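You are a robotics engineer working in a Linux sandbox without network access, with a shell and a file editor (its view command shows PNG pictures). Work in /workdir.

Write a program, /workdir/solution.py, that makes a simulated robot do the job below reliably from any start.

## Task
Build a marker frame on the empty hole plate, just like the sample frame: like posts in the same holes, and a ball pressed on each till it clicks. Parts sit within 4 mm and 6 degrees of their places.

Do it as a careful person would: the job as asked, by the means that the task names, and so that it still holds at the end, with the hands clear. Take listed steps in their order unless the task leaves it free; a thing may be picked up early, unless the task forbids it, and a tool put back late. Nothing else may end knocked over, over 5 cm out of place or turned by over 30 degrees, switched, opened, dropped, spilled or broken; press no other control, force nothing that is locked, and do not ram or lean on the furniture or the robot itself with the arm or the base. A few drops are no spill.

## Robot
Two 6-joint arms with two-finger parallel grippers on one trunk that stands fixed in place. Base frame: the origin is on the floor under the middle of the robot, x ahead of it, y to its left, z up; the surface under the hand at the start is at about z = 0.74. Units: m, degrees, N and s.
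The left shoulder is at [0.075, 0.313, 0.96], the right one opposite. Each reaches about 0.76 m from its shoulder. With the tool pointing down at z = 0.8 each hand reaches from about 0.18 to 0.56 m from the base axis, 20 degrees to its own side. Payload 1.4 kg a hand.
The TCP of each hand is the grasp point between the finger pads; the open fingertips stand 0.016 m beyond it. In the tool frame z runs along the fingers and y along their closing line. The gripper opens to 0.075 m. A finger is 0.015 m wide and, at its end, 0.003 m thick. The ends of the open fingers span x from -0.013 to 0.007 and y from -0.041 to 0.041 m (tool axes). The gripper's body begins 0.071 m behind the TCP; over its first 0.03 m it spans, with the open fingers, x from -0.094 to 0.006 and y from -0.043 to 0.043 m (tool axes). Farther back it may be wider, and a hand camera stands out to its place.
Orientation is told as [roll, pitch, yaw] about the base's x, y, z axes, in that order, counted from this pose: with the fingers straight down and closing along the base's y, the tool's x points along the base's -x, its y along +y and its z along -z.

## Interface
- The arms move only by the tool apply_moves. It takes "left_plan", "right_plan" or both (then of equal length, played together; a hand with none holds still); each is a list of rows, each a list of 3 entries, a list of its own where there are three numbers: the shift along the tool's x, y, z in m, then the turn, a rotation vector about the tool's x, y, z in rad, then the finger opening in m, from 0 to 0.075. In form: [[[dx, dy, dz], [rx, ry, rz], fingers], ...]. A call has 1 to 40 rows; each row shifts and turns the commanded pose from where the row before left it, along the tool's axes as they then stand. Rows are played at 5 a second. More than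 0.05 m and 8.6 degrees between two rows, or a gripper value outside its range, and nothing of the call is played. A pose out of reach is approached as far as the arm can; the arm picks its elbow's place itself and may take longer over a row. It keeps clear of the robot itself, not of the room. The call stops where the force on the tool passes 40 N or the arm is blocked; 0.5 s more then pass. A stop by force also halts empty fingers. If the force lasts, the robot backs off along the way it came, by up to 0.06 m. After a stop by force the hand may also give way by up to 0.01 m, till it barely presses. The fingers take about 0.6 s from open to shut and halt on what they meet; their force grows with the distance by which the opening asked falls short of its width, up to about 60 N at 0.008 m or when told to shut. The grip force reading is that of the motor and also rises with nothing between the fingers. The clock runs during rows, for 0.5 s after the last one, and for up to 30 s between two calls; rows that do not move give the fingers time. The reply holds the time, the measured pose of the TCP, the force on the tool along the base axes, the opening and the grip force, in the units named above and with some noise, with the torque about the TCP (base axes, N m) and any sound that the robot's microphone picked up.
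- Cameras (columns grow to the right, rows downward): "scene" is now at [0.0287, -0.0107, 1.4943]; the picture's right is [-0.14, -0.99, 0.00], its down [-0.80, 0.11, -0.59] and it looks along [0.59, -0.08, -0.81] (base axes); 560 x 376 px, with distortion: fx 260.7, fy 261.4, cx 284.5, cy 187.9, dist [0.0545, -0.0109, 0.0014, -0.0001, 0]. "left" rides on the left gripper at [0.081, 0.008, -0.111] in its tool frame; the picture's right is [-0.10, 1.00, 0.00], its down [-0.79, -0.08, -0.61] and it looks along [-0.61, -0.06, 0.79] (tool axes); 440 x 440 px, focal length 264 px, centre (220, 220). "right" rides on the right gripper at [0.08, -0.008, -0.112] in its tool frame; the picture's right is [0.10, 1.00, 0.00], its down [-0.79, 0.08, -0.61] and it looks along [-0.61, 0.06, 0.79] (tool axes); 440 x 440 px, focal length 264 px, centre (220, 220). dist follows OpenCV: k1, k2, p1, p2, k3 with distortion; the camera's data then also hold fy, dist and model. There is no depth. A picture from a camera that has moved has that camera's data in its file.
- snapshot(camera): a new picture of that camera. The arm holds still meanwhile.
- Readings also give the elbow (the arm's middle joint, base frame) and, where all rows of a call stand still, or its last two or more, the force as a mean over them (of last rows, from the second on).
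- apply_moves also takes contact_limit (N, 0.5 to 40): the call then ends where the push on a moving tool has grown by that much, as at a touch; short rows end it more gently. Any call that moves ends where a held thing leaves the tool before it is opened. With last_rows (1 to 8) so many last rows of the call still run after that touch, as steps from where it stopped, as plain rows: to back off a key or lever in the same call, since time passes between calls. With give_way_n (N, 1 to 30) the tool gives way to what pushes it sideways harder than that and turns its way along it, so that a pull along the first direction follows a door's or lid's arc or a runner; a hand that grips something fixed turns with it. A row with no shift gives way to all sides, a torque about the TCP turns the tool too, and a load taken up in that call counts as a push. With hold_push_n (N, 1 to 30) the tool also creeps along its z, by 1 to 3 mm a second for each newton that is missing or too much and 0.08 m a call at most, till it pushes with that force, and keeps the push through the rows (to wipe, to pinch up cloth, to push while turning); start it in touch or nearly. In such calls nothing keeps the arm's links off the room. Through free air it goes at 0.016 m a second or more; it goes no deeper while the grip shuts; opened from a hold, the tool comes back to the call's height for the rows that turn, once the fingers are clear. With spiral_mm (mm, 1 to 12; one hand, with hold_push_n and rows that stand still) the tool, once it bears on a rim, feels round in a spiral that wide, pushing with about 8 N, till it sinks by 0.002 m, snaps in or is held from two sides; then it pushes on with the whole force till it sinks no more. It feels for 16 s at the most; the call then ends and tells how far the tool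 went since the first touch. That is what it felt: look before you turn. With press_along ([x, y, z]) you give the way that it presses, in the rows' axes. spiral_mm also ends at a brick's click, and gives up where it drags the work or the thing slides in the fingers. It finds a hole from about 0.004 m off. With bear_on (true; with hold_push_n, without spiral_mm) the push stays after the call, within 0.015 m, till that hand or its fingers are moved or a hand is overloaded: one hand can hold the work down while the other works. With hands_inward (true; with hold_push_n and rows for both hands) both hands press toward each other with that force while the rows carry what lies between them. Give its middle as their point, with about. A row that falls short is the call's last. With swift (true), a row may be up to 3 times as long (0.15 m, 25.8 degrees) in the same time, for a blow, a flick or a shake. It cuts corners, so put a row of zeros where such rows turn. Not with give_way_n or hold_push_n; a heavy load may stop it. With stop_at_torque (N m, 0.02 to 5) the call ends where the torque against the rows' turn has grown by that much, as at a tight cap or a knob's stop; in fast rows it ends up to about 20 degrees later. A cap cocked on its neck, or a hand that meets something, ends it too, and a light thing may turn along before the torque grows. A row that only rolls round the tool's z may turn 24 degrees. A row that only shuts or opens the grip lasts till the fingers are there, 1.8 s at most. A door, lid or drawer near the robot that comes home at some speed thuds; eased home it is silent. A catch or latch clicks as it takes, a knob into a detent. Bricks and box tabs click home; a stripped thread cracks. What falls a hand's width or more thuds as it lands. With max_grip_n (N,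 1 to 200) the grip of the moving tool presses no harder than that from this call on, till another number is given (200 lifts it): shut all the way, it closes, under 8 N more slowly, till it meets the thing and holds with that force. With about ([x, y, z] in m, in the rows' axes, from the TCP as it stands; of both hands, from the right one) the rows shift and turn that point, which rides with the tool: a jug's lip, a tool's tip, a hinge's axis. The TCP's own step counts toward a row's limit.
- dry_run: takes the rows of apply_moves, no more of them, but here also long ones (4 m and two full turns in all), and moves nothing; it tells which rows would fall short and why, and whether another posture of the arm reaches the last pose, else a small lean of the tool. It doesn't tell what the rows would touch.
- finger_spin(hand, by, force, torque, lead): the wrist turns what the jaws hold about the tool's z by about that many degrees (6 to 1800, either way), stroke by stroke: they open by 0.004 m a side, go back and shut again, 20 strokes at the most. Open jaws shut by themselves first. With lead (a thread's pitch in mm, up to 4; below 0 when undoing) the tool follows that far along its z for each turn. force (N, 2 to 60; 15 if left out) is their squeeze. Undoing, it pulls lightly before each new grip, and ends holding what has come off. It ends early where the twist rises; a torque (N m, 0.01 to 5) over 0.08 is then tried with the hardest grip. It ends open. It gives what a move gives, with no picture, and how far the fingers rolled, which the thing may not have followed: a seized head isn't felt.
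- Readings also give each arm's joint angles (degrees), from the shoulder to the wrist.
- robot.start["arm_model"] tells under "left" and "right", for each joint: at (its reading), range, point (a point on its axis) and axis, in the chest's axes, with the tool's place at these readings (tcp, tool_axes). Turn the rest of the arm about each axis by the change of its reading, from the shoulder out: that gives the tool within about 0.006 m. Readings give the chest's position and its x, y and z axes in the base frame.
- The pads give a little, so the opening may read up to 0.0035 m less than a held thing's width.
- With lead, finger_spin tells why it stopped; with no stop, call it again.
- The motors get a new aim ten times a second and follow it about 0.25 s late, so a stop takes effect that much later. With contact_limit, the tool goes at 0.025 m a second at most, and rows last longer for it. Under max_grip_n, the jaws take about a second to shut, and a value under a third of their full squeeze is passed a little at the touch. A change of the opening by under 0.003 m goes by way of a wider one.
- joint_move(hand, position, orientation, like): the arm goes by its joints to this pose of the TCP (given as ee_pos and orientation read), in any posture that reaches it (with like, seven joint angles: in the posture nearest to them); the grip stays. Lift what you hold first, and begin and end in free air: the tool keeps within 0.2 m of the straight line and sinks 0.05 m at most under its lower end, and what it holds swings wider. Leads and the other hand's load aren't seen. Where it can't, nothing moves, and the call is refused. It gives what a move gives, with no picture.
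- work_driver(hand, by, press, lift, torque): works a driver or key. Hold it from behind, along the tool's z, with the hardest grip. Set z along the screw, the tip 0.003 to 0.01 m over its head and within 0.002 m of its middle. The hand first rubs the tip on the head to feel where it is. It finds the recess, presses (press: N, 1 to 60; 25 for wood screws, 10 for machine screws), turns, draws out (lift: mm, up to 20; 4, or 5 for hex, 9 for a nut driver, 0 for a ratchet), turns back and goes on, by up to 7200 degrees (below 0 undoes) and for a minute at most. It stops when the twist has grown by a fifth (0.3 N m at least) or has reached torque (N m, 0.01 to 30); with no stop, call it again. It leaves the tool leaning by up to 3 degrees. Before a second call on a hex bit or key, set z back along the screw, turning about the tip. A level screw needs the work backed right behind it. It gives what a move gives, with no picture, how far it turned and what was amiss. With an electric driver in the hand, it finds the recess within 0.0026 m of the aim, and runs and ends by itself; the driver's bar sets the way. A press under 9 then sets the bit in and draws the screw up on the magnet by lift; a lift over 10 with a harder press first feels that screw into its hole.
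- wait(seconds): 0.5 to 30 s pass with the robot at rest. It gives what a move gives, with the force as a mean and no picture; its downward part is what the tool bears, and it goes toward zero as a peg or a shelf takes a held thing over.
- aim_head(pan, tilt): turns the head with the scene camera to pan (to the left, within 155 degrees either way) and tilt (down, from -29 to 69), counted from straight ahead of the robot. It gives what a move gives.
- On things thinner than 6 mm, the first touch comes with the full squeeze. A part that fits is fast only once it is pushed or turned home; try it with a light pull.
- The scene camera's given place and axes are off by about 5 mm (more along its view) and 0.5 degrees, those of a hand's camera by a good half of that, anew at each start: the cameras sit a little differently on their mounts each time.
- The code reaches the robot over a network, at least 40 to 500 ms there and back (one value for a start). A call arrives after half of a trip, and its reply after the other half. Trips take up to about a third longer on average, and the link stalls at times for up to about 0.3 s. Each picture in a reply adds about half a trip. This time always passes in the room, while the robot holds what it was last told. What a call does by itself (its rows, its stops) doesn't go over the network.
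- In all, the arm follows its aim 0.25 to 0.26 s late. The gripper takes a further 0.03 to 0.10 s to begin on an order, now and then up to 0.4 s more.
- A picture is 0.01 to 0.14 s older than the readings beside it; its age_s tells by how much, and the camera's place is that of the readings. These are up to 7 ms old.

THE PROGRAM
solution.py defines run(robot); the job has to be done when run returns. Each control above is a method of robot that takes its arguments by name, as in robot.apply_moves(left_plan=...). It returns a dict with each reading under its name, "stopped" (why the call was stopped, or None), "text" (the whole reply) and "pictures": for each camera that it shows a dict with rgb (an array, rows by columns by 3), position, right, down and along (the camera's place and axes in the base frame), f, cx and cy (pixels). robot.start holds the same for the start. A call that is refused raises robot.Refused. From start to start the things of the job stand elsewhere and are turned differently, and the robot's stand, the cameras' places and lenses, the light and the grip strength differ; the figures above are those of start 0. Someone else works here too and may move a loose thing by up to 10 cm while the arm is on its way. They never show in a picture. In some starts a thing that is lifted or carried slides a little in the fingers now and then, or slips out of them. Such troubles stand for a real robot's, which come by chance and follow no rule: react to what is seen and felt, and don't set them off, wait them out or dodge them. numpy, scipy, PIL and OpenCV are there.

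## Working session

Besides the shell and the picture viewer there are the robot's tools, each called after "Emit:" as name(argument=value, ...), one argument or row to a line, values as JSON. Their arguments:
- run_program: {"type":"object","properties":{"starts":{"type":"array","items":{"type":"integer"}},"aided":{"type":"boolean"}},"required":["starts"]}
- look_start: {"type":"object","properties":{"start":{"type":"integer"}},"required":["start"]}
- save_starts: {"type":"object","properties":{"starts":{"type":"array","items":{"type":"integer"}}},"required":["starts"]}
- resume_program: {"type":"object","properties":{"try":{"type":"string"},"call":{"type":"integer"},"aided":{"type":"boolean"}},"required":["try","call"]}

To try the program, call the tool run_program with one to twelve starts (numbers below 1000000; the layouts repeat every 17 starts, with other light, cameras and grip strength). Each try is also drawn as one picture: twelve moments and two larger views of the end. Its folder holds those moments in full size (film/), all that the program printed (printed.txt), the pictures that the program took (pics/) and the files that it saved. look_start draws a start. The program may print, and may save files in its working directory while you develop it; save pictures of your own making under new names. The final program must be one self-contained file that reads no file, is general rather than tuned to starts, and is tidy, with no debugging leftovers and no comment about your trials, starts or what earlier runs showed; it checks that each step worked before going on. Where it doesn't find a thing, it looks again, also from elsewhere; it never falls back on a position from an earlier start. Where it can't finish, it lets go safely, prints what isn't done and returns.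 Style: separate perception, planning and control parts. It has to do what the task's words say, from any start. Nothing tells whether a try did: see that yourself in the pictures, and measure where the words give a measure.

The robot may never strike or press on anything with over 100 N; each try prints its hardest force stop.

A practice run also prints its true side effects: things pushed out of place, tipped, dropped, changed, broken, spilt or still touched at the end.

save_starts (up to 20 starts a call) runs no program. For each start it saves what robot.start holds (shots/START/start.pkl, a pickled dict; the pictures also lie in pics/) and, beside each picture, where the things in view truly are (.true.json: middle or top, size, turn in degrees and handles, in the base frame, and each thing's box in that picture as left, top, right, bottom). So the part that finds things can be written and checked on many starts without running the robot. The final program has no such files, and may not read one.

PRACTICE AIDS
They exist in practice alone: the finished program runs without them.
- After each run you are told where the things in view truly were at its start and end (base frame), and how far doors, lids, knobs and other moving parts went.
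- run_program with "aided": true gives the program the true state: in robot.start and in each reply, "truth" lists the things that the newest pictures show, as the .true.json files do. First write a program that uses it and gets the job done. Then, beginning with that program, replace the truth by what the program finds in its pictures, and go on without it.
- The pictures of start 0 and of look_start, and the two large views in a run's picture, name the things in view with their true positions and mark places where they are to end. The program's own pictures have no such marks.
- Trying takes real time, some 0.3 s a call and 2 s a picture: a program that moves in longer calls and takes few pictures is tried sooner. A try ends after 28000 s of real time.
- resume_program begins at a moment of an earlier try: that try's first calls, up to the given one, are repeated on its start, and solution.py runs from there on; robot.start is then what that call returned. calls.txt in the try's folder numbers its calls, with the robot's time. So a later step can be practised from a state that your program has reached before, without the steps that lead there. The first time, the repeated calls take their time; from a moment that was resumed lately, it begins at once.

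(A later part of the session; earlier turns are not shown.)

```bash
cd /workdir && sed -n 2080,2400p solution.py
```

```text
                (plate, _), (model, pattern) = plates
                if pattern in earlier:
                    slots = tuple(Slot(kind, hole, post) for hole, post in pattern.items() for kind in (post, BALL))
                    self.layout = Layout(Block(*find_table(view)), plate, model, slots)
                    self.calibration.place_plate(plate)
                    return
                earlier.append(pattern)
        raise Setback("the plate and the sample frame were not both found")

    def survey(self):
        """Take stock with the head camera.  Returns the plate as it shows there, or None."""
        view = self.head_view()
        found, seen = find_plates(view), [None, None]
        gaps = np.array([[norm(new.pos - old.pos) for new in found] for old in self.layout.plates])
        for old, new in zip(*linear_sum_assignment(gaps)):
            if gaps[old, new] < 0.15:
                seen[old] = found[new]
        plate, model = (new or old for new, old in zip(seen, self.layout.plates))
        holders = find_holders(view)
        holders += [old for old in self.layout.holders if all(norm(old.pos - new.pos) > 0.1 for new in holders)]
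        self.update(plate=plate, sample=model, holders=tuple(holders[:2]), clutter=tuple(find_bulky_things(view)))
        self.note_loose(self.studied + [part for part in self.loose_parts(view)
                                        if not any(same_part(part, ghost, 6 * MM) for ghost in self.ghosts)])
        self.update(plate=self.calibration.plate)
        return seen[0]

    def follow_plate(self):
        """Survey, and start afresh from there if the plate has been moved.  Returns whether it has."""
        seen = self.survey()
        if seen is None or same_place(seen, self.layout.plate, 7 * MM, 4 * DEG):
            return False
        self.calibration.place_plate(seen, 5 * MM)
        self.update(plate=self.calibration.plate)
        return True

    def loose_parts(self, view):
        layout = self.layout
        parts = find_loose_parts(view, layout.support, layout.mounted(), layout.plates, layout.clutter)
        return [part for part in parts if layout.on_table(part)]

    def note_loose(self, parts):
        """Keep these as the loose parts; of two at one place, the first."""
        kept = []
        for part in parts:
            if not any(same_part(part, other, 16 * MM) for other in kept):
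                kept.append(part)
        self.update(loose=tuple(kept))

    def replace_part(self, old, new):
        """Forget a loose part, or learn of one, or both."""
        self.studied = [part for part in (new, *self.studied) if part is not None and part is not old]
        self.note_loose(self.studied + [part for part in self.layout.loose if part is not old])

    def find_camera(self, arm):
        """Find how the hand's camera sits on its mount, from where it sees the fingertips."""
        shifts = []
        for yaw in (0, -20, -35, 15, -50):
            pose = Pose(tool_rotation(0.0, arm.side * yaw * DEG), np.array([0.3, 0.38 * arm.side, 0.9]))
            arm.travel(pose, self.layout.blocks(), FULL_OPENING)
            arm.look()
            arm.table = table_colour(arm.picture["rgb"])
            shift = camera_shift(arm.view())
            if shift is not None:
                if any(norm(shift - other) < 1 * MM for other in shifts):
                    shifts = [shift]
                    break
                shifts.append(shift)
        if shifts:
            arm.camera = arm.given_camera.shifted(np.median(shifts, axis=0))

    def spot_plate(self, arm, least_rings, rough=False):
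        """Look for the plate with a hand's camera.  A rough look is one of an arm that is hardly calibrated."""
        view, expected = arm.look(), self.layout.plate
        reach = (20 * MM + 0.15 * norm(view.eye - expected.pos)) if rough else 15 * MM
        sight = None if rough else track_plate(view, expected, least_rings)
        sight = sight or locate_plate(view, expected, max(least_rings, 4), reach)
        return sight

    def sight_plate(self, arm, least_rings, learn=True):
        """Look at the plate and learn from it.  Returns it as this arm now sees it, or None."""
        sight = self.spot_plate(arm, least_rings)
        if sight is None:
            return None
        tool = arm.pose
        if learn:
            self.calibration.learn(arm.side, arm.q, tool, sight, movable=True)
            self.update(plate=self.calibration.plate)
        return arm.pose @ tool.inverse() @ sight.pose

    def tour(self, arm, count):
        """Take the arm through postures from which it sees the plate, stopping at each."""
        for q in viewing_postures(arm.model, self.layout.plate, self.layout.blocks(), count):
            arm.travel(arm.model.pose(q), self.layout.blocks())
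            yield
        self.park(arm)

    def calibrate(self, arm):
        """Learn the arm's errors from the plate; returns whether enough sights agreed.

        While they are few, one that disagrees casts doubt on them all.
        """
        calibration, sights = self.calibration, 0
        before = calibration.state.copy(), calibration.covariance.copy()
        for _ in self.tour(arm, 6):
            sight = self.spot_plate(arm, 6, rough=sights < 3)
            if sight is None:
                continue
            if calibration.learn(arm.side, arm.q, arm.pose, sight, movable=False):
                sights += 1
            elif sights < 3:
                calibration.believe(*before)
                sights = 0
            self.update(plate=calibration.plate)
        return sights >= 4

    def calibrate_all(self):
        """Calibrate the arms and the head from scratch, on a plate that stays in its place meanwhile."""
        self.head_shift, self.studied, self.ghosts = np.zeros(3), [], []
        after = self.survey() or self.layout.plate
        for _ in range(3):
            before, ready = after, []
            self.calibration.reset()
            self.calibration.place_plate(before)
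            self.update(plate=before)
            for arm in [*self.arms.values()] * 2:
                if arm not in ready and same_place(before, after, 5 * MM, 3 * DEG):
                    ready += [arm] * self.calibrate(arm)
                    after = self.survey() or before
            if (ready and same_place(before, after, 5 * MM, 3 * DEG)
                    and same_place(self.layout.plate, after, 30 * MM, 4 * DEG)):
                self.head_shift = self.layout.plate.pos - after.pos
                return
        raise Setback("the hands have had no steady sight of the plate")

    def prepare(self):
        """Read the task, unless it is begun already, and calibrate."""
        for arm in self.arms.values():
            self.park(arm)
        if self.layout is None or not self.layout.filled:
            self.read_task()
            self.survey()
        for arm in self.arms.values():
            self.find_camera(arm)
            self.park(arm)
        self.calibrate_all()
        self.prepared = True

    def search(self):
        """Look for loose parts all over the table with the hands' cameras."""
        found = []
        for arm in self.arms.values():
            for pose in search_poses(arm.side):
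                if in_range(arm.model.joints(pose)):
                    arm.travel(pose, self.layout.blocks(), FULL_OPENING)
                    found += self.loose_parts(arm.look())
            self.park(arm)
        found.sort(key=lambda part: not part.upright)
        self.note_loose(found + self.studied)
        self.studied, self.ghosts = list(self.layout.loose), []
        self.follow_plate()

    def inspect(self):
        """Look at the frame from several sides, and note which parts are in their places.

        A ball that is there but has not clicked counts as a loose one.
        """
        covers_seen = []
        for arm in self.arms.values():
            for _ in self.tour(arm, 2):
                plate = self.sight_plate(arm, 3)
                if plate is not None:
                    covers_seen.append([colour_cover(arm.view(), slot.on(plate)) for slot in self.layout.slots])
        for slot, shares in zip(self.layout.slots, np.transpose(covers_seen)):
            shares, part = shares[~np.isnan(shares)], slot.on(self.layout.plate)
            if len(shares) and shares.max() < 0.3:
                self.update(filled=self.layout.filled - {slot})
            elif len(shares) and np.percentile(shares, 25) > 0.55 and slot not in self.layout.filled:
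                if slot.kind is BALL:
                    self.replace_part(None, replace(part, origin=part.at(4 * MM)))
                else:
                    self.fill(slot)

    def fill(self, slot):
        self.update(filled=self.layout.filled | {slot})
        for part in self.layout.loose:
            if same_part(part, slot.on(self.layout.plate), 10 * MM):
                self.replace_part(part, None)


# =============================================================================
# The job: handling one part
# =============================================================================

PAD = np.array([0, 0, 8]) * MM
# How high the pads may be over their place before they shut, and how far each joint may leave them off it.
UPRIGHT_HEIGHTS, LYING_HEIGHTS = (-2.5 * MM, 3 * MM), (-1 * MM, 2 * MM)
GRIP_TOLERANCE = np.array([0, 0, 0, 2, 1.1, 0]) * MM
# A camera judges distance least well, so a part that does not enter is aimed nearer or farther.
AIMS_BEYOND = np.array([0, 0, -1.8, 1.6, -3.2, 3.0]) * MM


class Fitter:
    """Takes parts, and mounts them or puts them down, with one arm."""

    def __init__(self, arm, scout):
        self.arm, self.scout = arm, scout

    @property
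    def layout(self):
        return self.scout.layout

    def study(self, move):
        """Look at the part from above the planned grip; returns the view and the part as it shows."""
        arm, layout = self.arm, self.layout
        arm.travel(move.stance.tool.shifted(LOOK_LIFT * UP), layout.blocks(), pick_opening(move.stance.grip) + 6 * MM)
        view = arm.look()
        found = study_part(view, move.part, layout.support, layout.mounted(), layout.plates)
        if found is None or norm(found.middle - move.part.middle) > 12 * MM:
            self.scout.ghosts.append(move.part)
        if found is None or not layout.on_table(found):
            self.scout.replace_part(move.part, None)
            raise Setback(f"the {move.part.kind.name} is not where it was")
        self.scout.replace_part(move.part, found)
        return view, found

    def pick(self, move):
        """Take the part.  Returns False if it turns out to lie otherwise than was planned for."""
        arm, grip, kind = self.arm, move.stance.grip, move.part.kind
        far_view, found = self.study(move)
        if angle_between(found.axis, move.part.axis) > 20 * DEG or norm(found.middle - move.part.middle) > 12 * MM:
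            return False

        goal = shifted_to(move.stance, found)
        arm.go_straight(goal.shifted(1 * MM * UP), pick_opening(grip))
        self.scout.replace_part(found, None)
        for _ in range(4):
            view = arm.look()
            part, agreement = measure_resting(view, found)
            if agreement < 0.35:
                raise Setback(f"the {kind.name} has moved")
            part = replace(part, origin=pinpoint(far_view.eye, found.origin, view.eye, part.origin))
            place = goal.place(PAD) + part.middle - found.middle
            if arm.steer(PAD, place, UPRIGHT_HEIGHTS if found.upright else LYING_HEIGHTS, GRIP_TOLERANCE):
                break
        if kind is BALL:
            ball = settle_ball(view, part, found.votes, self.layout.support, self.layout.plates)
            if ball.upright != found.upright:
                self.scout.replace_part(None, ball)
                arm.rise(45 * MM)
                return False
            part = replace(part, axis=ball.axis)
        self.grasp(part)
        arm.errand = move.slot
        arm.rise(22 * MM, 6 * MM)
        return True

    def grasp(self, part):
        """Shut the fingers.  That squares a post, and brings a part to the middle between them."""
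        arm, kind = self.arm, part.kind
        held = part.moved(arm.pose.inverse())
        held = Part(kind, held.origin * [1, 0, 1], unit(held.axis * [1, not part.upright and kind is BALL, 1]))
        arm.rest(0.0)
        if not arm.holds(held):
            raise Setback(f"the fingers missed the {kind.name}")
        spare = arm.width + PAD_GIVE - 2 * kind.radius
        if spare > 2.5 * MM:
            held = replace(held, origin=held.origin + [0, np.sign(held.axis[Y]) * spare / 2, 0])
        arm.held = held

    def measure_held(self, tip_height=None):
        """Refit the held part in the last picture, keeping its tip's depth unless its height is given.

        Returns whether the part showed.
        """
        arm = self.arm
        view, guess = arm.view(), arm.held.moved(arm.pose)
        if not arm.holds(arm.held):
            raise Setback(f"the {guess.kind.name} has slipped out")
        part = refit_held(view, guess)
        if part is None:
            return False
        ray = unit(part.tip - view.eye)
        tip = view.eye + ray * dot(guess.tip - view.eye, ray)
        if tip_height is not None:
            tip = view.toward_height(tip, tip_height, 0.22)
        held = replace(guess, origin=guess.origin + tip - guess.tip).moved(arm.pose.inverse())
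        arm.held = held
        return True

    def held_in_sight(self, slot):
        """Whether no part of the frames stands between the camera and the held part."""
        arm = self.arm
        line = arm.pose.place(np.linspace(arm.held.middle, arm.camera.pos, 40))
        return all(Block.around(part).gaps(line).min() > 3 * MM for part in self.layout.mounted(slot.base))

    def sight_slot(self, slot, lowered=False):
        """Look at the slot and the held part; returns the part as it would sit there."""
        plate = self.scout.sight_plate(self.arm, 2, learn=not lowered)
        if not self.measure_held() and not lowered and self.held_in_sight(slot):
            raise Setback(f"the {slot.kind.name} has slipped")
        if slot.kind is BALL:
            post = find_post(self.arm.view(), slot.base.on(plate or self.layout.plate), (0.3 if plate else 2) * MM)
            if post is not None:
                return Part(BALL, post.at(slot.post.body + BALL.below))
            if plate is not None and not lowered:
                self.scout.update(filled=self.layout.filled - {slot.base})
                raise Setback(f"the {slot.base} does not show")
        if plate is None and not lowered:
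            raise Setback("the plate is not where it was")
        return slot.on(plate or self.layout.plate)

    def offset(self, slot):
        """Look where the lowered part is, counted from its home."""
        home = self.sight_slot(slot, lowered=True).tip
        return self.arm.pose.place(self.arm.held.tip) - home

    def learn_length(self, slot, offset):
        """The part has landed on the rim, and that shows how far it truly sticks out of the fingers."""
        miss = slot.kind.stroke - offset[Z]
        if abs(miss) < 8 * MM:
            self.measure_held(self.arm.pose.place(self.arm.held.tip)[Z] + miss)
```

```bash
cd /workdir && sed -n 2400,2700p solution.py
```

```text
            self.measure_held(self.arm.pose.place(self.arm.held.tip)[Z] + miss)

    def line_up(self, slot, beyond):
        """Bring the held part's tip over the hole or stud, or so far beyond; returns where it has to enter."""
        arm, stroke = self.arm, slot.kind.stroke
        target = self.sight_slot(slot)
        arm.go_straight(nearest_pose(arm.held, target, arm.pose).shifted((stroke + 8 * MM) * UP), step=6 * MM)
        for _ in range(8):
            mouth = self.sight_slot(slot).tip + stroke * UP
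            mouth = mouth + beyond * unit((mouth - arm.pose.place(arm.camera.pos)) * [1, 1, 0])
            if arm.steer(arm.held.tip, mouth, (3 * MM, 13 * MM), 0.8 * MM, may_land=slot.kind is BALL):
                break
        return mouth

    def enter(self, slot, beyond):
        """Line the held part up and lower it; returns whether it has gone in."""
        arm, kind = self.arm, slot.kind
        entered = kind.stroke - (1.7 * MM if kind is BALL else 3.5 * MM)
        mouth = self.line_up(slot, beyond)
        tip = arm.held.tip
        arm.dip(tip, arm.course(tip, mouth)[1][SHOULDER_JOINT] + 13 * MM, to_touch=True)
        offset = self.offset(slot)
        if offset[Z] >= entered:
            arm.push(tip, -5 * UP)
            offset = self.offset(slot)
        if arm.clicked:
            return True
        if offset[Z] >= entered:
            self.learn_length(slot, offset)
            return False
        aside = min(norm(offset[:2]), norm((arm.pose.place(tip) - mouth)[:2]))
        if aside > 5 * MM or (kind is BALL and offset[Z] < -1.5 * MM):
            raise Setback(f"the {slot} has gone past its place")
        return True

    def click_home(self, slot):
        """Push a ball that is on its stud, harder and harder, till it clicks."""
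        arm = self.arm
        start = arm.pose.place(arm.held.tip)
        for force in (9, 14, 18, 22, 26):
            if arm.clicked or norm(arm.pose.place(arm.held.tip) - start) > (8 + 0.5 * force) * MM:
                break
            arm.push(arm.held.tip, -force * UP)
        return arm.clicked

    def press_home(self, slot):
        """Push an entered post down to its shoulder."""
        arm, home = self.arm, slot.on(self.layout.plate).tip
        arm.go_straight(arm.pose.shifted((home - arm.pose.place(arm.held.tip)) * UP), step=4 * MM, learn=False)
        for force in (4, 9):
            arm.push(arm.held.tip, -force * UP)
            arm.rest()
            offset = self.offset(slot)
            if offset[Z] < 2.5 * MM:
                return True
        self.learn_length(slot, offset)
        return False

    def reach(self, move):
        """The stance at the move's slot."""
        stance = mount_stance(self.arm.model, move.stance.grip, move.slot, self.layout)
        if stance.cost >= IMPOSSIBLE:
            raise Setback(f"the {move.slot} is out of reach with this grip")
        return stance

    def mount(self, move):
        """Put the held part in its slot, and keep hold of it."""
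        arm, slot = self.arm, move.slot
        arm.clicked = False
        goal = nearest_pose(arm.held, slot.on(self.layout.plate), self.reach(move).tool)
        arm.travel(goal.shifted((slot.kind.stroke + 24 * MM) * UP), self.layout.blocks())
        finish = self.click_home if slot.kind is BALL else self.press_home
        for beyond in AIMS_BEYOND:
            entered = self.enter(slot, beyond)
            if entered and finish(slot):
                arm.rest()
                return
            arm.rest()
            arm.rise(slot.kind.stroke + 8 * MM if entered else 12 * MM, 6 * MM)
        raise Setback(f"the {slot} does not go on")

    def take_hold(self, move):
        """Grip the post again that this move has mounted."""
        arm = self.arm
        stance = self.reach(move)
        arm.travel(stance.tool.shifted(40 * MM * UP), self.layout.blocks(), pick_opening(stance.grip))
        plate = self.scout.sight_plate(arm, 3)
        if plate is None:
            raise Setback("the plate is not where it was")
        goal = shifted_to(stance, move.slot.on(plate))
        arm.go_straight(goal.shifted(1 * MM * UP))
        arm.steer(PAD, goal.place(PAD), UPRIGHT_HEIGHTS, GRIP_TOLERANCE)
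        self.grasp(move.slot.on(plate))

    def pull(self, shift):
        """Shift the plate by the mounted post in the fingers, and let go."""
        arm, scout = self.arm, self.scout
        tip, arm.held = arm.held.tip, None
        arm.drag(shift)
        scout.calibration.place_plate(self.layout.plate.shifted(shift), 5 * MM, 5 * DEG)
        scout.update(plate=scout.calibration.plate)
        arm.push(tip, -4 * UP)
        self.let_go()

    def set_down(self):
        """Put the held part on a free spot of the table, from which it can go to a slot."""
        arm = self.arm
        stance = choose_spot(self.scout.calibration.models, arm.side, arm.held, self.layout, arm.errand)
        if stance is None:
            raise Setback(f"there is no spot for the {arm.held.kind.name}")
        part = arm.held.moved(stance.tool)
        arm.travel(stance.tool.shifted(20 * MM * UP), self.layout.blocks())
        arm.look()
        self.measure_held()
        for depth in np.arange(4, 20, 5) * MM:
            goal = nearest_pose(arm.held, part, arm.pose).shifted(-depth * UP)
            arm.go_straight(goal, step=3 * MM, learn=False)
            if (arm.pose.pos - goal.pos)[Z] > 2 * MM:
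                break
        self.scout.replace_part(None, part)

    def put_away(self):
        """Set down what is held, if anything is, and let go of it in any case."""
        if self.arm.held is not None:
            try:
                self.set_down()
            finally:
                self.let_go()

    def let_go(self):
        arm = self.arm
        arm.rest()
        arm.rest(arm.opening or min(arm.width + 22 * MM, FULL_OPENING))
        arm.held = None
        arm.rise(45 * MM)

    def back_off(self):
        """Get clear after a setback, keeping the part if the fingers still have it."""
        arm = self.arm
        if arm.held is not None and arm.holds(arm.held):
            arm.rest()
            arm.rise(40 * MM)
        elif norm(arm.pose.pos - park_pose(arm.side).pos) > 30 * MM:
            self.let_go()
        else:
            arm.held = None


# =============================================================================
# The job: the whole frame
# =============================================================================

MOST_MOVES = 50
MOST_CLEARINGS = 5
MOST_TROUBLES = 6    # in a row, before the arms are calibrated anew
DOUBTFUL_COST = 65


class Job:
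    def __init__(self, robot):
        self.scout = Scout(robot)
        self.failures = (Setback, robot.Refused, ValueError)    # the last if a fit breaks down
        self.troubles = []
        self.forgiven = 0        # how many of the troubles came before the last part went on
        self.searched = False    # the hands have searched the table since the last part went on
        self.doubtful = False    # a failed step may have changed the frame
        self.pulled = False      # the plate has been pulled nearer
        self.clearings = 0       # moves that were only to make room

    def next_move(self):
        """Room is made first; then go the posts, then the balls.  Where no part is found, the hands search."""
        models = self.scout.calibration.models
        if self.clearings < MOST_CLEARINGS:
            move = choose_clearing(models, self.scout.layout, self.troubles)
            if move is not None:
                self.clearings += 1
                return move, None
        for stage in (POSTS, [BALL]):
            while True:
                layout = self.scout.layout
                slots = [slot for slot in layout.missing
                         if slot.kind in stage and (slot.kind is not BALL or slot.base in layout.filled)]
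                if not slots:
                    break
                pull = choose_pull(layout) if stage is POSTS and not self.pulled else None
                handles = [slot for slot in slots if pull is not None and pulls_straight(layout, slot, pull)]
                move = choose_move(models, layout, layout.loose, handles or slots, self.troubles)
                if move is not None and (move.cost < DOUBTFUL_COST or self.searched):
                    return move, pull if handles else None
                if self.searched:
                    break
                self.searched = True
                self.scout.search()
        return None, None

    def deliver(self, fitter, move):
        """Mount the held part, a second time if the plate was moved; returns whether it is on."""
        arm = fitter.arm
        for _ in range(2):
            try:
                fitter.mount(move)
                return True
            except self.failures as setback:
                if arm.clicked and move.part.kind is BALL:
                    return True
                print(setback)
                fitter.back_off()
                self.scout.park(arm)
                if arm.held is None or not self.scout.follow_plate():
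                    break
        self.troubles.append(Trouble(move.slot.on(fitter.layout.plate).origin, arm.side, move.stance.grip))
        self.doubtful = True
        return False

    def pull_plate(self, fitter, move, shift):
        """Pull the plate nearer by the post just mounted.

        Fingers and joints give way, so further pulls make up for what the first falls short.
        """
        scout, way = self.scout, unit(shift)
        goal, length, self.pulled = scout.layout.plate.pos + shift, norm(shift), True
        for earlier in range(3):
            if earlier:
                fitter.take_hold(move)
            fitter.pull(length * way)
            expected = scout.layout.plate.pos
            scout.park(fitter.arm)
            scout.follow_plate()
            left, short = (np.array([goal, expected]) - scout.layout.plate.pos) @ way
            if not 8 * MM < left < LONGEST_PULL + 3 * MM:
                return
            length = left + np.clip(0.7 * short, 0, 12 * MM)

    def carry_out(self, move, pull):
        scout = self.scout
        fitter = Fitter(scout.arms[move.side], scout)
        taken = False
        try:
            taken = fitter.pick(move)
        finally:
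            if not taken:
                self.troubles.append(Trouble(move.part.origin, move.side, move.stance.grip))
        if taken and move.direct and self.deliver(fitter, move):
            scout.fill(move.slot)
            self.searched, self.forgiven = False, len(self.troubles)
            if pull is None:
                fitter.let_go()
            else:
                self.pull_plate(fitter, move, pull)
        fitter.put_away()
        scout.park(fitter.arm)

    def free_hands(self):
        """Put down whatever is held, and take both hands away from the table."""
        for arm in self.scout.arms.values():
            fitter = Fitter(arm, self.scout)
            for step in (fitter.back_off, fitter.put_away, partial(self.scout.park, arm)):
                try:
                    step()
                except self.failures as setback:
                    print(setback)

    def step(self):
        """Do what is next; returns whether there was anything to do."""
        scout = self.scout
        if len(self.troubles) >= self.forgiven + MOST_TROUBLES:
            self.troubles, self.forgiven = [], 0
            scout.prepared = self.searched = False
        if not scout.prepared:
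            scout.prepare()
        scout.follow_plate()
        move, pull = (None, None) if self.doubtful else self.next_move()
        if move is not None:
            self.carry_out(move, pull)
            return True
        filled, doubtful, self.doubtful = scout.layout.filled, self.doubtful, False
        scout.inspect()
        return doubtful or scout.layout.filled != filled

    def work(self):
        for _ in range(MOST_MOVES):
            try:
                if not self.step():
                    return
            except self.failures as setback:
                print(setback)
                self.free_hands()


def run(robot):
    job = Job(robot)
    job.work()
    layout = job.scout.layout
    if layout is None:
        print("Not done: the whole frame.")
    elif layout.missing:
        print("Not done: " + ", ".join(map(str, layout.missing)) + ".")
    else:
        print("The frame is complete.")
```

Emit:
run_program(
  starts=[1117,1118,1119,1120,1121,1126,1129,1134,1135,1136,1137,1138],
)

```text
start 1117: the program ran to its end; ended at 980 s after 411 calls; force stops 0; side effects: none; picture: runs/044_start1117/film.png
truly, at the start (base frame, m): hole plate middle [0.54, 0.005, 0.75], turned -89.0 degrees; short post middle [0.678, 0.211, 0.765], turned 113.0 degrees; short post middle [0.646, -0.076, 0.765], turned -165.0 degrees; medium post middle [0.39, 0.235, 0.779], turned -120.0 degrees; medium post middle [0.455, 0.247, 0.779], turned -120.0 degrees; long post middle [0.413, 0.174, 0.788], turned -120.0 degrees; long post middle [0.434, 0.21, 0.788], turned -120.0 degrees; marker ball middle [0.453, -0.37, 0.756], turned -66.0 degrees; marker ball middle [0.406, -0.133, 0.756], turned -73.0 degrees; marker ball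 middle [0.647, -0.268, 0.756], turned -126.0 degrees; marker ball middle [0.485, -0.168, 0.756], turned -70.0 degrees; marker ball middle [0.507, -0.355, 0.756], turned -165.0 degrees; marker ball middle [0.424, -0.227, 0.756], turned -118.0 degrees; post holder middle [0.412, 0.223, 0.75], turned -120.0 degrees; ball holder middle [0.509, -0.241, 0.748], turned -87.0 degrees
truly, at the end (base frame, m): hole plate middle [0.54, 0.005, 0.75], turned -89.0 degrees; short post middle [0.495, -0.075, 0.77], turned 77.0 degrees; short post middle [0.494, 0.075, 0.77], turned 177.0 degrees; medium post middle [0.544, 0.026, 0.779], turned -138.0 degrees; medium post middle [0.595, -0.074, 0.779], turned -95.0 degrees; long post middle [0.595, -0.024, 0.788], turned -155.0 degrees; long post middle [0.594, 0.076, 0.788], turned -131.0 degrees; marker ball middle [0.595, -0.024, 0.838], turned -28.0 degrees; marker ball middle [0.594, 0.076, 0.838], turned -49.0 degrees; marker ball middle [0.544, 0.026, 0.82], turned -91.0 degrees; marker ball middle [0.495, -0.075, 0.802], turned 44.0 degrees; marker ball middle [0.494, 0.075, 0.802], turned -123.0 degrees; marker ball middle [0.595, -0.074, 0.82], turned -83.0 degrees; post holder middle [0.412, 0.223, 0.75], turned -120.0 degrees; ball holder middle [0.509, -0.241, 0.748], turned -87.0 degrees
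the ball has moved
The frame is complete.

start 1118: the program ran to its end; ended at 1116 s after 702 calls; force stops 0; side effects: none; picture: runs/044_start1118/film.png
truly, at the start (base frame, m): hole plate middle [0.353, 0.034, 0.75], turned 65.0 degrees; short post middle [0.539, 0.029, 0.765], turned -29.0 degrees; short post middle [0.534, 0.266, 0.765], turned 140.0 degrees; medium post middle [0.411, 0.291, 0.779], turned -107.0 degrees; medium post middle [0.471, 0.317, 0.779], turned -107.0 degrees; long post middle [0.447, 0.236, 0.788], turned -107.0 degrees; long post middle [0.459, 0.276, 0.788], turned -107.0 degrees; marker ball middle [0.586, -0.276, 0.756], turned -117.0 degrees; marker ball middle [0.619, 0.125, 0.756], turned 119.0 degrees; marker ball middle [0.551, 0.115, 0.756], turned 166.0 degrees; marker ball middle [0.418, -0.22, 0.756], turned 65.0 degrees; marker ball middle [0.646, -0.054, 0.756], turned 1.0 degrees; post holder middle [0.435, 0.284, 0.75], turned -107.0 degrees; ball holder middle [0.525, -0.19, 0.748], turned -90.0 degrees
truly, at the end (base frame, m): hole plate middle [0.353, 0.034, 0.75], turned 65.0 degrees; short post middle [0.429, 0.085, 0.77], turned -29.0 degrees; short post middle [0.365, -0.05, 0.77], turned 87.0 degrees; medium post middle [0.338, 0.128, 0.779], turned -135.0 degrees; medium post middle [0.341, 0.016, 0.779], turned -27.0 degrees; long post middle [0.274, -0.008, 0.788], turned -59.0 degrees; long post middle [0.317, 0.082, 0.788], turned -48.0 degrees; marker ball middle [0.338, 0.128, 0.82], turned -63.0 degrees; marker ball middle [0.341, 0.016, 0.82], turned 89.0 degrees; marker ball middle [0.274, -0.008, 0.838], turned 24.0 degrees; marker ball middle [0.429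, 0.085, 0.802], turned 161.0 degrees; marker ball middle [0.317, 0.083, 0.838], turned 107.0 degrees; marker ball middle [0.365, -0.05, 0.802], turned 13.0 degrees; post holder middle [0.435, 0.284, 0.75], turned -106.0 degrees; ball holder middle [0.525, -0.19, 0.748], turned -90.0 degrees
the medium post at B2 does not go on
the left arm was stopped: stopped in row 9 (left hand): the held thing left the tool; the commanded pose is now the measured one
The frame is complete.

start 1119: the program ran to its end; ended at 1105 s after 595 calls; force stops 0; side effects: none; picture: runs/044_start1119/film.png
truly, at the start (base frame, m): hole plate middle [0.553, -0.088, 0.75], turned -89.0 degrees; short post middle [0.748, 0.136, 0.765], turned 39.0 degrees; short post middle [0.376, 0.035, 0.765], turned 125.0 degrees; medium post middle [0.513, 0.169, 0.779], turned -74.0 degrees; medium post middle [0.55, 0.223, 0.779], turned -74.0 degrees; long post middle [0.573, 0.142, 0.788], turned -74.0 degrees; long post middle [0.561, 0.183, 0.788], turned -74.0 degrees; marker ball middle [0.403, -0.073, 0.756], turned -21.0 degrees; marker ball middle [0.422, -0.374, 0.756], turned -91.0 degrees; marker ball middle [0.644, -0.28, 0.756], turned 44.0 degrees; marker ball middle [0.418, -0.2, 0.756], turned 81.0 degrees; marker ball middle [0.528, -0.238, 0.756], turned -170.0 degrees; ball holder middle [0.572, -0.31, 0.748], turned -104.0 degrees; post holder middle [0.537, 0.176, 0.75], turned -74.0 degrees
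truly, at the end (base frame, m): hole plate middle [0.553, -0.088, 0.75], turned -89.0 degrees; short post middle [0.505, -0.018, 0.77], turned 10.0 degrees; short post middle [0.509, -0.169, 0.77], turned 89.0 degrees; medium post middle [0.609, -0.166, 0.779], turned -109.0 degrees; medium post middle [0.557, -0.067, 0.779], turned -85.0 degrees; long post middle [0.608, -0.116, 0.788], turned -96.0 degrees; long post middle [0.605, -0.016, 0.788], turned -79.0 degrees; marker ball middle [0.557, -0.067, 0.82], turned -27.0 degrees; marker ball middle [0.605, -0.016, 0.838], turned -47.0 degrees; marker ball middle [0.506, -0.018, 0.802], turned -68.0 degrees; marker ball middle [0.609, -0.116, 0.838], turned 91.0 degrees; marker ball middle [0.609, -0.166, 0.82], turned 76.0 degrees; marker ball middle [0.509, -0.169, 0.802], turned -128.0 degrees; ball holder middle [0.572, -0.31, 0.748], turned -104.0 degrees; post holder middle [0.536, 0.174, 0.75], turned -75.0 degrees
the long post at C3 does not go on
The frame is complete.

start 1120: the program ran to its end; ended at 859 s after 454 calls; force stops 0; side effects: none; picture: runs/044_start1120/film.png
truly, at the start (base frame, m): hole plate middle [0.494, 0.068, 0.75], turned 31.0 degrees; short post middle [0.521, 0.367, 0.765], turned -33.0 degrees; short post middle [0.349, 0.298, 0.765], turned -138.0 degrees; medium post middle [0.464, 0.277, 0.779], turned -90.0 degrees; medium post middle [0.514, 0.319, 0.779], turned -90.0 degrees; long post middle [0.514, 0.235, 0.788], turned -90.0 degrees; long post middle [0.514, 0.277, 0.788], turned -90.0 degrees; marker ball middle [0.642, -0.109, 0.756], turned 10.0 degrees; marker ball middle [0.644, -0.166, 0.756], turned -92.0 degrees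; marker ball middle [0.402, -0.145, 0.756], turned 133.0 degrees; marker ball middle [0.614, -0.086, 0.754], turned -94.0 degrees; marker ball middle [0.461, -0.096, 0.756], turned 130.0 degrees; ball holder middle [0.525, -0.14, 0.748], turned -90.0 degrees; post holder middle [0.489, 0.277, 0.75], turned -90.0 degrees
truly, at the end (base frame, m): hole plate middle [0.494, 0.068, 0.75], turned 31.0 degrees; short post middle [0.457, -0.008, 0.77], turned -116.0 degrees; short post middle [0.585, 0.069, 0.77], turned 169.0 degrees; medium post middle [0.534, 0.154, 0.779], turned -101.0 degrees; medium post middle [0.474, 0.06, 0.779], turned -120.0 degrees; long post middle [0.405, 0.078, 0.788], turned -72.0 degrees; long post middle [0.491, 0.129, 0.788], turned -72.0 degrees; marker ball middle [0.491, 0.129, 0.838], turned 39.0 degrees; marker ball middle [0.405, 0.078, 0.838], turned 111.0 degrees; marker ball middle [0.474, 0.06, 0.82], turned -63.0 degrees; marker ball middle [0.534, 0.154, 0.82], turned -180.0 degrees; marker ball middle [0.586, 0.069, 0.802], turned -8.0 degrees; marker ball middle [0.457, -0.008, 0.802], turned 160.0 degrees; post holder middle [0.489, 0.277, 0.75], turned -90.0 degrees; ball holder middle [0.525, -0.14, 0.748], turned -90.0 degrees
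The frame is complete.

start 1121: the program ran to its end; ended at 806 s after 448 calls; force stops 0; side effects: none; picture: runs/044_start1121/film.png
truly, at the start (base frame, m): hole plate middle [0.534, 0.016, 0.75], turned -90.0 degrees; short post middle [0.662, 0.21, 0.765], turned 54.0 degrees; short post middle [0.421, 0.077, 0.765], turned 17.0 degrees; medium post middle [0.488, 0.234, 0.779], turned -91.0 degrees; medium post middle [0.538, 0.275, 0.779], turned -91.0 degrees; long post middle [0.537, 0.191, 0.788], turned -91.0 degrees; long post middle [0.538, 0.233, 0.788], turned -91.0 degrees; marker ball middle [0.432, -0.217, 0.756], turned 124.0 degrees; marker ball middle [0.617, -0.163, 0.756], turned -156.0 degrees; marker ball middle [0.631, -0.291, 0.756], turned -158.0 degrees; marker ball middle [0.467, -0.358, 0.756], turned -176.0 degrees; marker ball middle [0.615, -0.344, 0.756], turned 165.0 degrees; marker ball middle [0.452, -0.285, 0.756], turned 22.0 degrees; post holder middle [0.513, 0.234, 0.75], turned -91.0 degrees; ball holder middle [0.525, -0.24, 0.748], turned -90.0 degrees
truly, at the end (base frame, m): hole plate middle [0.534, 0.016, 0.75], turned -90.0 degrees; short post middle [0.489, -0.064, 0.77], turned 17.0 degrees; short post middle [0.488, 0.087, 0.77], turned 24.0 degrees; medium post middle [0.538, 0.037, 0.779], turned -113.0 degrees; medium post middle [0.589, -0.063, 0.779], turned -84.0 degrees; long post middle [0.588, 0.087, 0.788], turned -96.0 degrees; long post middle [0.589, -0.013, 0.788], turned -79.0 degrees; marker ball middle [0.588, 0.087, 0.838], turned 160.0 degrees; marker ball middle [0.589, -0.063, 0.82], turned -138.0 degrees; marker ball middle [0.539, 0.037, 0.82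], turned -123.0 degrees; marker ball middle [0.489, -0.064, 0.802], turned -134.0 degrees; marker ball middle [0.588, -0.013, 0.838], turned -164.0 degrees; marker ball middle [0.488, 0.087, 0.802], turned 62.0 degrees; post holder middle [0.512, 0.233, 0.75], turned -90.0 degrees; ball holder middle [0.525, -0.24, 0.748], turned -90.0 degrees
The frame is complete.

start 1126: the program ran to its end; ended at 1154 s after 654 calls; force stops 0; side effects: none; picture: runs/044_start1126/film.png
truly, at the start (base frame, m): hole plate middle [0.658, 0.059, 0.75], turned 95.0 degrees; short post middle [0.578, 0.273, 0.765], turned 83.0 degrees; short post middle [0.539, 0.285, 0.765], turned 159.0 degrees; medium post middle [0.425, 0.261, 0.779], turned -77.0 degrees; medium post middle [0.464, 0.314, 0.779], turned -77.0 degrees; long post middle [0.483, 0.232, 0.788], turned -77.0 degrees; long post middle [0.474, 0.273, 0.788], turned -77.0 degrees; marker ball middle [0.459, -0.132, 0.768], turned 74.0 degrees; marker ball middle [0.583, -0.235, 0.756], turned -31.0 degrees; marker ball middle [0.465, -0.004, 0.756], turned 177.0 degrees; marker ball middle [0.686, -0.18, 0.756], turned 92.0 degrees; marker ball middle [0.482, -0.224, 0.756], turned -28.0 degrees; marker ball middle [0.512, -0.267, 0.756], turned 97.0 degrees; post holder middle [0.449, 0.267, 0.75], turned -77.0 degrees
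truly, at the end (base frame, m): hole plate middle [0.642, 0.063, 0.75], turned 91.0 degrees; short post middle [0.689, -0.008, 0.77], turned -13.0 degrees; short post middle [0.687, 0.142, 0.77], turned 171.0 degrees; medium post middle [0.579, 0.055, 0.766], turned -111.0 degrees; medium post middle [0.587, 0.141, 0.779], turned -29.0 degrees; long post middle [0.588, 0.091, 0.788], turned -8.0 degrees; long post middle [0.589, -0.009, 0.788], turned -77.0 degrees; marker ball middle [0.689, -0.008, 0.802], turned 105.0 degrees; marker ball middle [0.588, 0.091, 0.838], turned 3.0 degrees; marker ball middle [0.587, 0.141, 0.82], turned -176.0 degrees; marker ball middle [0.589, -0.009, 0.838], turned 109.0 degrees; marker ball middle [0.687, 0.142, 0.802], turned 9.0 degrees; marker ball middle [0.341, 0.041, 0.756], turned 132.0 degrees; post holder middle [0.449, 0.267, 0.75], turned -77.0 degrees; ball holder middle [0.503, -0.122, 0.748], turned -85.0 degrees
the fingers missed the medium post
the ball is not where it was
the ball is not where it was
the ball is not where it was
the ball is not where it was
the ball is not where it was
the medium post at B2 does not show
Not done: medium post at B2, ball at B2.

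start 1129: the program ran to its end; ended at 1059 s after 482 calls; force stops 0; side effects: none; picture: runs/044_start1129/film.png
truly, at the start (base frame, m): hole plate middle [0.431, 0.03, 0.75], turned -178.0 degrees; short post middle [0.405, 0.277, 0.765], turned 18.0 degrees; short post middle [0.448, 0.299, 0.765], turned -92.0 degrees; medium post middle [0.524, 0.222, 0.779], turned -115.0 degrees; medium post middle [0.587, 0.24, 0.779], turned -115.0 degrees; long post middle [0.552, 0.163, 0.788], turned -115.0 degrees; long post middle [0.569, 0.202, 0.788], turned -115.0 degrees; marker ball middle [0.487, -0.056, 0.752], turned 81.0 degrees; marker ball middle [0.525, -0.106, 0.756], turned 104.0 degrees; marker ball middle [0.586, -0.145, 0.756], turned 75.0 degrees; marker ball middle [0.636, -0.232, 0.756], turned -62.0 degrees; marker ball middle [0.346, -0.119, 0.756], turned -1.0 degrees; ball holder middle [0.419, -0.14, 0.748], turned -81.0 degrees
truly, at the end (base frame, m): hole plate middle [0.431, 0.03, 0.75], turned -178.0 degrees; short post middle [0.5, 0.079, 0.77], turned -6.0 degrees; short post middle [0.35, 0.073, 0.77], turned -111.0 degrees; medium post middle [0.452, 0.027, 0.779], turned -139.0 degrees; medium post middle [0.354, -0.027, 0.779], turned -96.0 degrees; long post middle [0.404, -0.025, 0.788], turned -144.0 degrees; long post middle [0.503, -0.021, 0.788], turned -74.0 degrees; marker ball middle [0.452, 0.027, 0.82], turned -26.0 degrees; marker ball middle [0.404, -0.025, 0.838], turned 115.0 degrees; marker ball middle [0.354, -0.026, 0.82], turned 87.0 degrees; marker ball middle [0.504, -0.021, 0.838], turned 79.0 degrees; marker ball middle [0.5, 0.079, 0.802], turned -26.0 degrees;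 marker ball middle [0.35, 0.073, 0.802], turned 35.0 degrees; ball holder middle [0.419, -0.14, 0.748], turned -81.0 degrees; post holder middle [0.546, 0.212, 0.75], turned -115.0 degrees
something is in the way of the right hand
the ball is not where it was
the ball is not where it was
The frame is complete.

start 1134: the program ran to its end; ended at 804 s after 392 calls; force stops 0; side effects: none; picture: runs/044_start1134/film.png
truly, at the start (base frame, m): hole plate middle [0.54, 0.004, 0.75], turned -89.0 degrees; short post middle [0.678, 0.21, 0.765], turned 113.0 degrees; short post middle [0.646, -0.076, 0.765], turned -165.0 degrees; medium post middle [0.39, 0.235, 0.779], turned -120.0 degrees; medium post middle [0.455, 0.247, 0.779], turned -120.0 degrees; long post middle [0.413, 0.174, 0.788], turned -120.0 degrees; long post middle [0.434, 0.21, 0.788], turned -120.0 degrees; marker ball middle [0.453, -0.37, 0.756], turned -66.0 degrees; marker ball middle [0.406, -0.133, 0.756], turned -73.0 degrees; marker ball middle [0.485, -0.168, 0.756], turned -70.0 degrees; marker ball middle [0.507, -0.355, 0.756], turned -165.0 degrees; marker ball middle [0.424, -0.227, 0.756], turned -118.0 degrees; post holder middle [0.412, 0.223, 0.75], turned -120.0 degrees; ball holder middle [0.509, -0.241, 0.748], turned -87.0 degrees
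truly, at the end (base frame, m): hole plate middle [0.54, 0.004, 0.75], turned -89.0 degrees; short post middle [0.495, -0.075, 0.77], turned 78.0 degrees; short post middle [0.494, 0.075, 0.77], turned 177.0 degrees; medium post middle [0.544, 0.026, 0.779], turned -138.0 degrees; medium post middle [0.595, -0.074, 0.779], turned -84.0 degrees; long post middle [0.595, -0.024, 0.788], turned -155.0 degrees; long post middle [0.593, 0.076, 0.788], turned -131.0 degrees; marker ball middle [0.595, -0.074, 0.82], turned -13.0 degrees; marker ball middle [0.594, 0.076, 0.838], turned -44.0 degrees; marker ball middle [0.595, -0.024, 0.838], turned -103.0 degrees; marker ball middle [0.495, -0.075, 0.802], turned 44.0 degrees; marker ball middle [0.544, 0.026, 0.82], turned -125.0 degrees; marker ball middle [0.494, 0.075, 0.802], turned -89.0 degrees; post holder middle [0.412, 0.222, 0.75], turned -120.0 degrees; ball holder middle [0.509, -0.241, 0.748], turned -87.0 degrees
The frame is complete.

start 1135: the program ran to its end; ended at 709 s after 414 calls; force stops 0; side effects: none; picture: runs/044_start1135/film.png
truly, at the start (base frame, m): hole plate middle [0.353, 0.034, 0.75], turned 65.0 degrees; short post middle [0.539, 0.029, 0.765], turned -29.0 degrees; short post middle [0.534, 0.266, 0.765], turned 140.0 degrees; medium post middle [0.411, 0.291, 0.779], turned -107.0 degrees; medium post middle [0.471, 0.317, 0.779], turned -107.0 degrees; long post middle [0.447, 0.236, 0.788], turned -107.0 degrees; long post middle [0.459, 0.276, 0.788], turned -107.0 degrees; marker ball middle [0.586, -0.276, 0.756], turned -117.0 degrees; marker ball middle [0.619, 0.125, 0.756], turned 119.0 degrees; marker ball middle [0.426, -0.156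, 0.756], turned -12.0 degrees; marker ball middle [0.551, 0.115, 0.756], turned 166.0 degrees; marker ball middle [0.418, -0.22, 0.756], turned 65.0 degrees; marker ball middle [0.646, -0.054, 0.756], turned 1.0 degrees; post holder middle [0.435, 0.284, 0.75], turned -107.0 degrees; ball holder middle [0.525, -0.19, 0.748], turned -90.0 degrees
truly, at the end (base frame, m): hole plate middle [0.353, 0.034, 0.75], turned 65.0 degrees; short post middle [0.428, 0.085, 0.77], turned -29.0 degrees; short post middle [0.365, -0.05, 0.77], turned 87.0 degrees; medium post middle [0.338, 0.128, 0.779], turned -137.0 degrees; medium post middle [0.341, 0.016, 0.779], turned 170.0 degrees; long post middle [0.274, -0.008, 0.788], turned 123.0 degrees; long post middle [0.317, 0.083, 0.788], turned -142.0 degrees; marker ball middle [0.338, 0.128, 0.82], turned -57.0 degrees; marker ball middle [0.341, 0.016, 0.82], turned 89.0 degrees; marker ball middle [0.275, -0.008, 0.838], turned 23.0 degrees; marker ball middle [0.429, 0.085, 0.802], turned 161.0 degrees; marker ball middle [0.317, 0.083, 0.838], turned 107.0 degrees; marker ball middle [0.365, -0.05, 0.802], turned 13.0 degrees; post holder middle [0.435, 0.284, 0.75], turned -107.0 degrees; ball holder middle [0.525, -0.19, 0.748], turned -90.0 degrees
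The frame is complete.

start 1136: the program ran to its end; ended at 981 s after 498 calls; force stops 0; side effects: none; picture: runs/044_start1136/film.png
truly, at the start (base frame, m): hole plate middle [0.553, -0.088, 0.75], turned -89.0 degrees; short post middle [0.376, 0.035, 0.765], turned 125.0 degrees; medium post middle [0.513, 0.169, 0.779], turned -74.0 degrees; medium post middle [0.55, 0.223, 0.779], turned -74.0 degrees; long post middle [0.573, 0.142, 0.788], turned -74.0 degrees; long post middle [0.561, 0.183, 0.788], turned -74.0 degrees; marker ball middle [0.403, -0.073, 0.756], turned -21.0 degrees; marker ball middle [0.422, -0.374, 0.756], turned -91.0 degrees; marker ball middle [0.644, -0.28, 0.756], turned 44.0 degrees; marker ball middle [0.418, -0.2, 0.756], turned 81.0 degrees; marker ball middle [0.528, -0.238, 0.756], turned -170.0 degrees; ball holder middle [0.572, -0.31, 0.748], turned -104.0 degrees; post holder middle [0.537, 0.176, 0.75], turned -74.0 degrees
truly, at the end (base frame, m): hole plate middle [0.553, -0.088, 0.75], turned -89.0 degrees; short post middle [0.509, -0.168, 0.77], turned -8.0 degrees; short post middle [0.506, -0.019, 0.77], turned 108.0 degrees; medium post middle [0.609, -0.166, 0.779], turned -109.0 degrees; medium post middle [0.557, -0.067, 0.779], turned -86.0 degrees; long post middle [0.608, -0.116, 0.788], turned -109.0 degrees; long post middle [0.606, -0.016, 0.788], turned -80.0 degrees; marker ball middle [0.506, -0.018, 0.802], turned -20.0 degrees; marker ball middle [0.608, -0.116, 0.838], turned -30.0 degrees; marker ball middle [0.61, -0.166, 0.82], turned -67.0 degrees; marker ball middle [0.606, -0.016, 0.838], turned 70.0 degrees; marker ball middle [0.557, -0.067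, 0.82], turned 93.0 degrees; marker ball middle [0.509, -0.168, 0.802], turned -116.0 degrees; ball holder middle [0.572, -0.31, 0.748], turned -104.0 degrees; post holder middle [0.536, 0.175, 0.75], turned -74.0 degrees
the ball is not where it was
the ball is not where it was
the ball is not where it was
The frame is complete.

start 1137: the program ran to its end; ended at 987 s after 519 calls; force stops 0; side effects: none; picture: runs/044_start1137/film.png
truly, at the start (base frame, m): hole plate middle [0.494, 0.068, 0.75], turned 31.0 degrees; short post middle [0.521, 0.367, 0.765], turned -33.0 degrees; short post middle [0.349, 0.298, 0.765], turned -138.0 degrees; medium post middle [0.464, 0.277, 0.779], turned -90.0 degrees; medium post middle [0.514, 0.319, 0.779], turned -90.0 degrees; long post middle [0.514, 0.235, 0.788], turned -90.0 degrees; long post middle [0.514, 0.277, 0.788], turned -90.0 degrees; marker ball middle [0.642, -0.109, 0.756], turned 10.0 degrees; marker ball middle [0.592, -0.248, 0.756], turned 68.0 degrees; marker ball middle [0.644, -0.166, 0.756], turned -92.0 degrees; marker ball middle [0.402, -0.145, 0.756], turned 133.0 degrees; marker ball middle [0.614, -0.086, 0.754], turned -94.0 degrees; marker ball middle [0.461, -0.096, 0.756], turned 130.0 degrees; post holder middle [0.489, 0.277, 0.75], turned -90.0 degrees; ball holder middle [0.525, -0.14, 0.748], turned -90.0 degrees
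truly, at the end (base frame, m): hole plate middle [0.494, 0.068, 0.75], turned 31.0 degrees; short post middle [0.456, -0.008, 0.77], turned -116.0 degrees; short post middle [0.585, 0.069, 0.77], turned -132.0 degrees; medium post middle [0.534, 0.154, 0.779], turned -101.0 degrees; medium post middle [0.474, 0.06, 0.779], turned -119.0 degrees; long post middle [0.405, 0.078, 0.788], turned -73.0 degrees; long post middle [0.491, 0.129, 0.788], turned -72.0 degrees; marker ball middle [0.491, 0.129, 0.838], turned 39.0 degrees; marker ball middle [0.405, 0.078, 0.838], turned 111.0 degrees; marker ball middle [0.474, 0.06, 0.82], turned -58.0 degrees; marker ball middle [0.534, 0.154, 0.82], turned -179.0 degrees; marker ball middle [0.585, 0.069, 0.802], turned -10.0 degrees; marker ball middle [0.456, -0.008, 0.802], turned 166.0 degrees; post holder middle [0.489, 0.277, 0.75], turned -90.0 degrees; ball holder middle [0.525, -0.14, 0.748], turned -90.0 degrees
The frame is complete.

start 1138: the program ran to its end; ended at 746 s after 390 calls; force stops 0; side effects: none; picture: runs/044_start1138/film.png
truly, at the start (base frame, m): hole plate middle [0.534, 0.016, 0.75], turned -90.0 degrees; short post middle [0.662, 0.21, 0.765], turned 54.0 degrees; short post middle [0.421, 0.077, 0.765], turned 17.0 degrees; medium post middle [0.488, 0.234, 0.779], turned -91.0 degrees; medium post middle [0.538, 0.275, 0.779], turned -91.0 degrees; long post middle [0.537, 0.191, 0.788], turned -91.0 degrees; long post middle [0.538, 0.233, 0.788], turned -91.0 degrees; marker ball middle [0.432, -0.217, 0.756], turned 124.0 degrees; marker ball middle [0.617, -0.163, 0.756], turned -156.0 degrees; marker ball middle [0.467, -0.358, 0.756], turned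 -176.0 degrees; marker ball middle [0.452, -0.285, 0.756], turned 22.0 degrees; ball holder middle [0.525, -0.24, 0.748], turned -90.0 degrees; post holder middle [0.513, 0.234, 0.75], turned -91.0 degrees
truly, at the end (base frame, m): hole plate middle [0.534, 0.016, 0.75], turned -90.0 degrees; short post middle [0.489, -0.064, 0.77], turned 18.0 degrees; short post middle [0.488, 0.086, 0.77], turned 23.0 degrees; medium post middle [0.538, 0.037, 0.779], turned -114.0 degrees; medium post middle [0.589, -0.063, 0.779], turned -84.0 degrees; long post middle [0.588, 0.087, 0.788], turned -97.0 degrees; long post middle [0.588, -0.013, 0.788], turned -83.0 degrees; marker ball middle [0.588, 0.087, 0.838], turned 155.0 degrees; marker ball middle [0.488, 0.086, 0.802], turned -126.0 degrees; marker ball middle [0.538, 0.037, 0.82], turned -113.0 degrees; marker ball middle [0.588, -0.013, 0.838], turned -120.0 degrees; marker ball middle [0.589, -0.063, 0.82], turned 178.0 degrees; marker ball middle [0.489, -0.064, 0.802], turned 51.0 degrees; post holder middle [0.512, 0.234, 0.75], turned -91.0 degrees; ball holder middle [0.525, -0.24, 0.748], turned -90.0 degrees
the ball is not where it was
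The frame is complete.
```

```bash
cd /workdir && head -c 600 runs/044_start1126/calls.txt; echo; wc -l runs/044_start1126/calls.txt; ls runs/044_start1126/pics | grep png | tr '\n' ' ' | sed 's/.png//g' | cut -c1-2500; cat dev/pics.py
```

```text
1 0.8 s joint_move
2 3.6 s apply_moves
3 4.4 s joint_move
4 5.2 s joint_move
5 7.3 s apply_moves
6 8.1 s joint_move
7 9.3 s aim_head
8 9.3 s snapshot
9 9.7 s snapshot
10 10.1 s snapshot
11 15.5 s apply_moves
12 15.6 s snapshot
13 18.0 s apply_moves
14 18.1 s snapshot
15 20.7 s apply_moves
16 21.5 s joint_move
17 23.7 s apply_moves
18 23.7 s snapshot
19 26.0 s apply_moves
20 26.1 s snapshot
21 28.7 s apply_moves
22 29.5 s joint_move
23 29.6 s snapshot
24 38.8 s apply_moves
25 38.9 s snapshot
26 43.1 s apply_moves
27 43.2 s snapshot
28 46.2 s apply_moves
29 46.2 s snapshot
30 49.5 s apply_moves

654 runs/044_start1126/calls.txt
000_left 000_right 000_scene 009_scene 010_scene 011_scene 014_left 016_left 021_right 024_right 027_scene 030_left 032_left 035_left 037_left 040_left 042_left 046_scene 049_right 051_right 054_right 056_right 059_right 061_right 065_scene 066_scene 069_left 071_left 073_left 079_left 081_left 084_left 087_left 091_left 115_scene 118_left 144_scene 146_left 158_scene 160_left 163_left 168_left 173_left 175_left 178_left 180_left 182_left 184_left 189_left 196_scene 198_left 200_left 205_left 207_left 210_left 212_left 216_left 224_scene 226_left 228_left 233_left 235_left 238_left 240_left 244_left 252_scene 254_left 256_left 260_left 263_left 265_left 269_left 274_left 279_left 281_left 286_left 293_scene 295_left 297_left 299_left 304_left 306_left 309_left 311_left 313_left 317_left 325_scene 327_left 335_scene 337_left 339_left 342_left 346_left 349_left 352_left 354_left 359_left 361_left 363_left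 365_left 368_left 370_left 375_left 381_left 383_left 385_left 388_left 390_left 392_left 394_left 396_left 399_left 401_left 406_left 412_left 415_left 417_left 430_scene 432_left 440_scene 442_left 450_scene 452_left 460_scene 462_left 470_scene 472_left 474_left 476_left 480_left 482_left 484_left 488_left 490_left 492_left 494_left 503_scene 505_right 507_right 511_right 513_right 518_right 520_right 530_scene 532_left 534_left 536_left 540_left 542_left 544_left 547_left 550_left 552_left 554_left 568_scene 570_right 572_right 576_right 578_right 583_right 585_right 594_scene 596_right 598_right 601_right 603_right 607_right 614_scene 616_left 618_left 622_left 626_left 631_scene 633_left 640_scene 642_left 644_left 648_right 650_right 653_scene 655_left 657_left 659_left 661_left 663_left 667_right 669_right 671_right 673_right 675_right 678_scene 680_left 683_scene 685_left 687_left 691_right 693_right 
"""pics.py RUN name,name,.. [scale] [cols]: pictures of a run side by side"""
import sys,cv2,numpy as np
sc=float(sys.argv[3]) if len(sys.argv)>3 else 1; cols=int(sys.argv[4]) if len(sys.argv)>4 else 4; ims=[]
for n in sys.argv[2].split(','):
    p=cv2.imread(f'/workdir/runs/{sys.argv[1]}/pics/{n}.png')
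    if p.shape[0]==440:p=p[::-1,::-1]
    else: p=cv2.resize(p[80:300,170:390],(440,440),interpolation=cv2.INTER_CUBIC)
    p=cv2.resize(np.ascontiguousarray(p),None,fx=sc,fy=sc,interpolation=cv2.INTER_CUBIC);cv2.putText(p,n,(5,20),0,0.6,(0,0,255),2);ims.append(p)
while len(ims)%cols: ims.append(0*ims[0])
cv2.imwrite('/workdir/dev/v/m.png',np.vstack([np.hstack(ims[i:i+cols]) for i in range(0,len(ims),cols)]))
```

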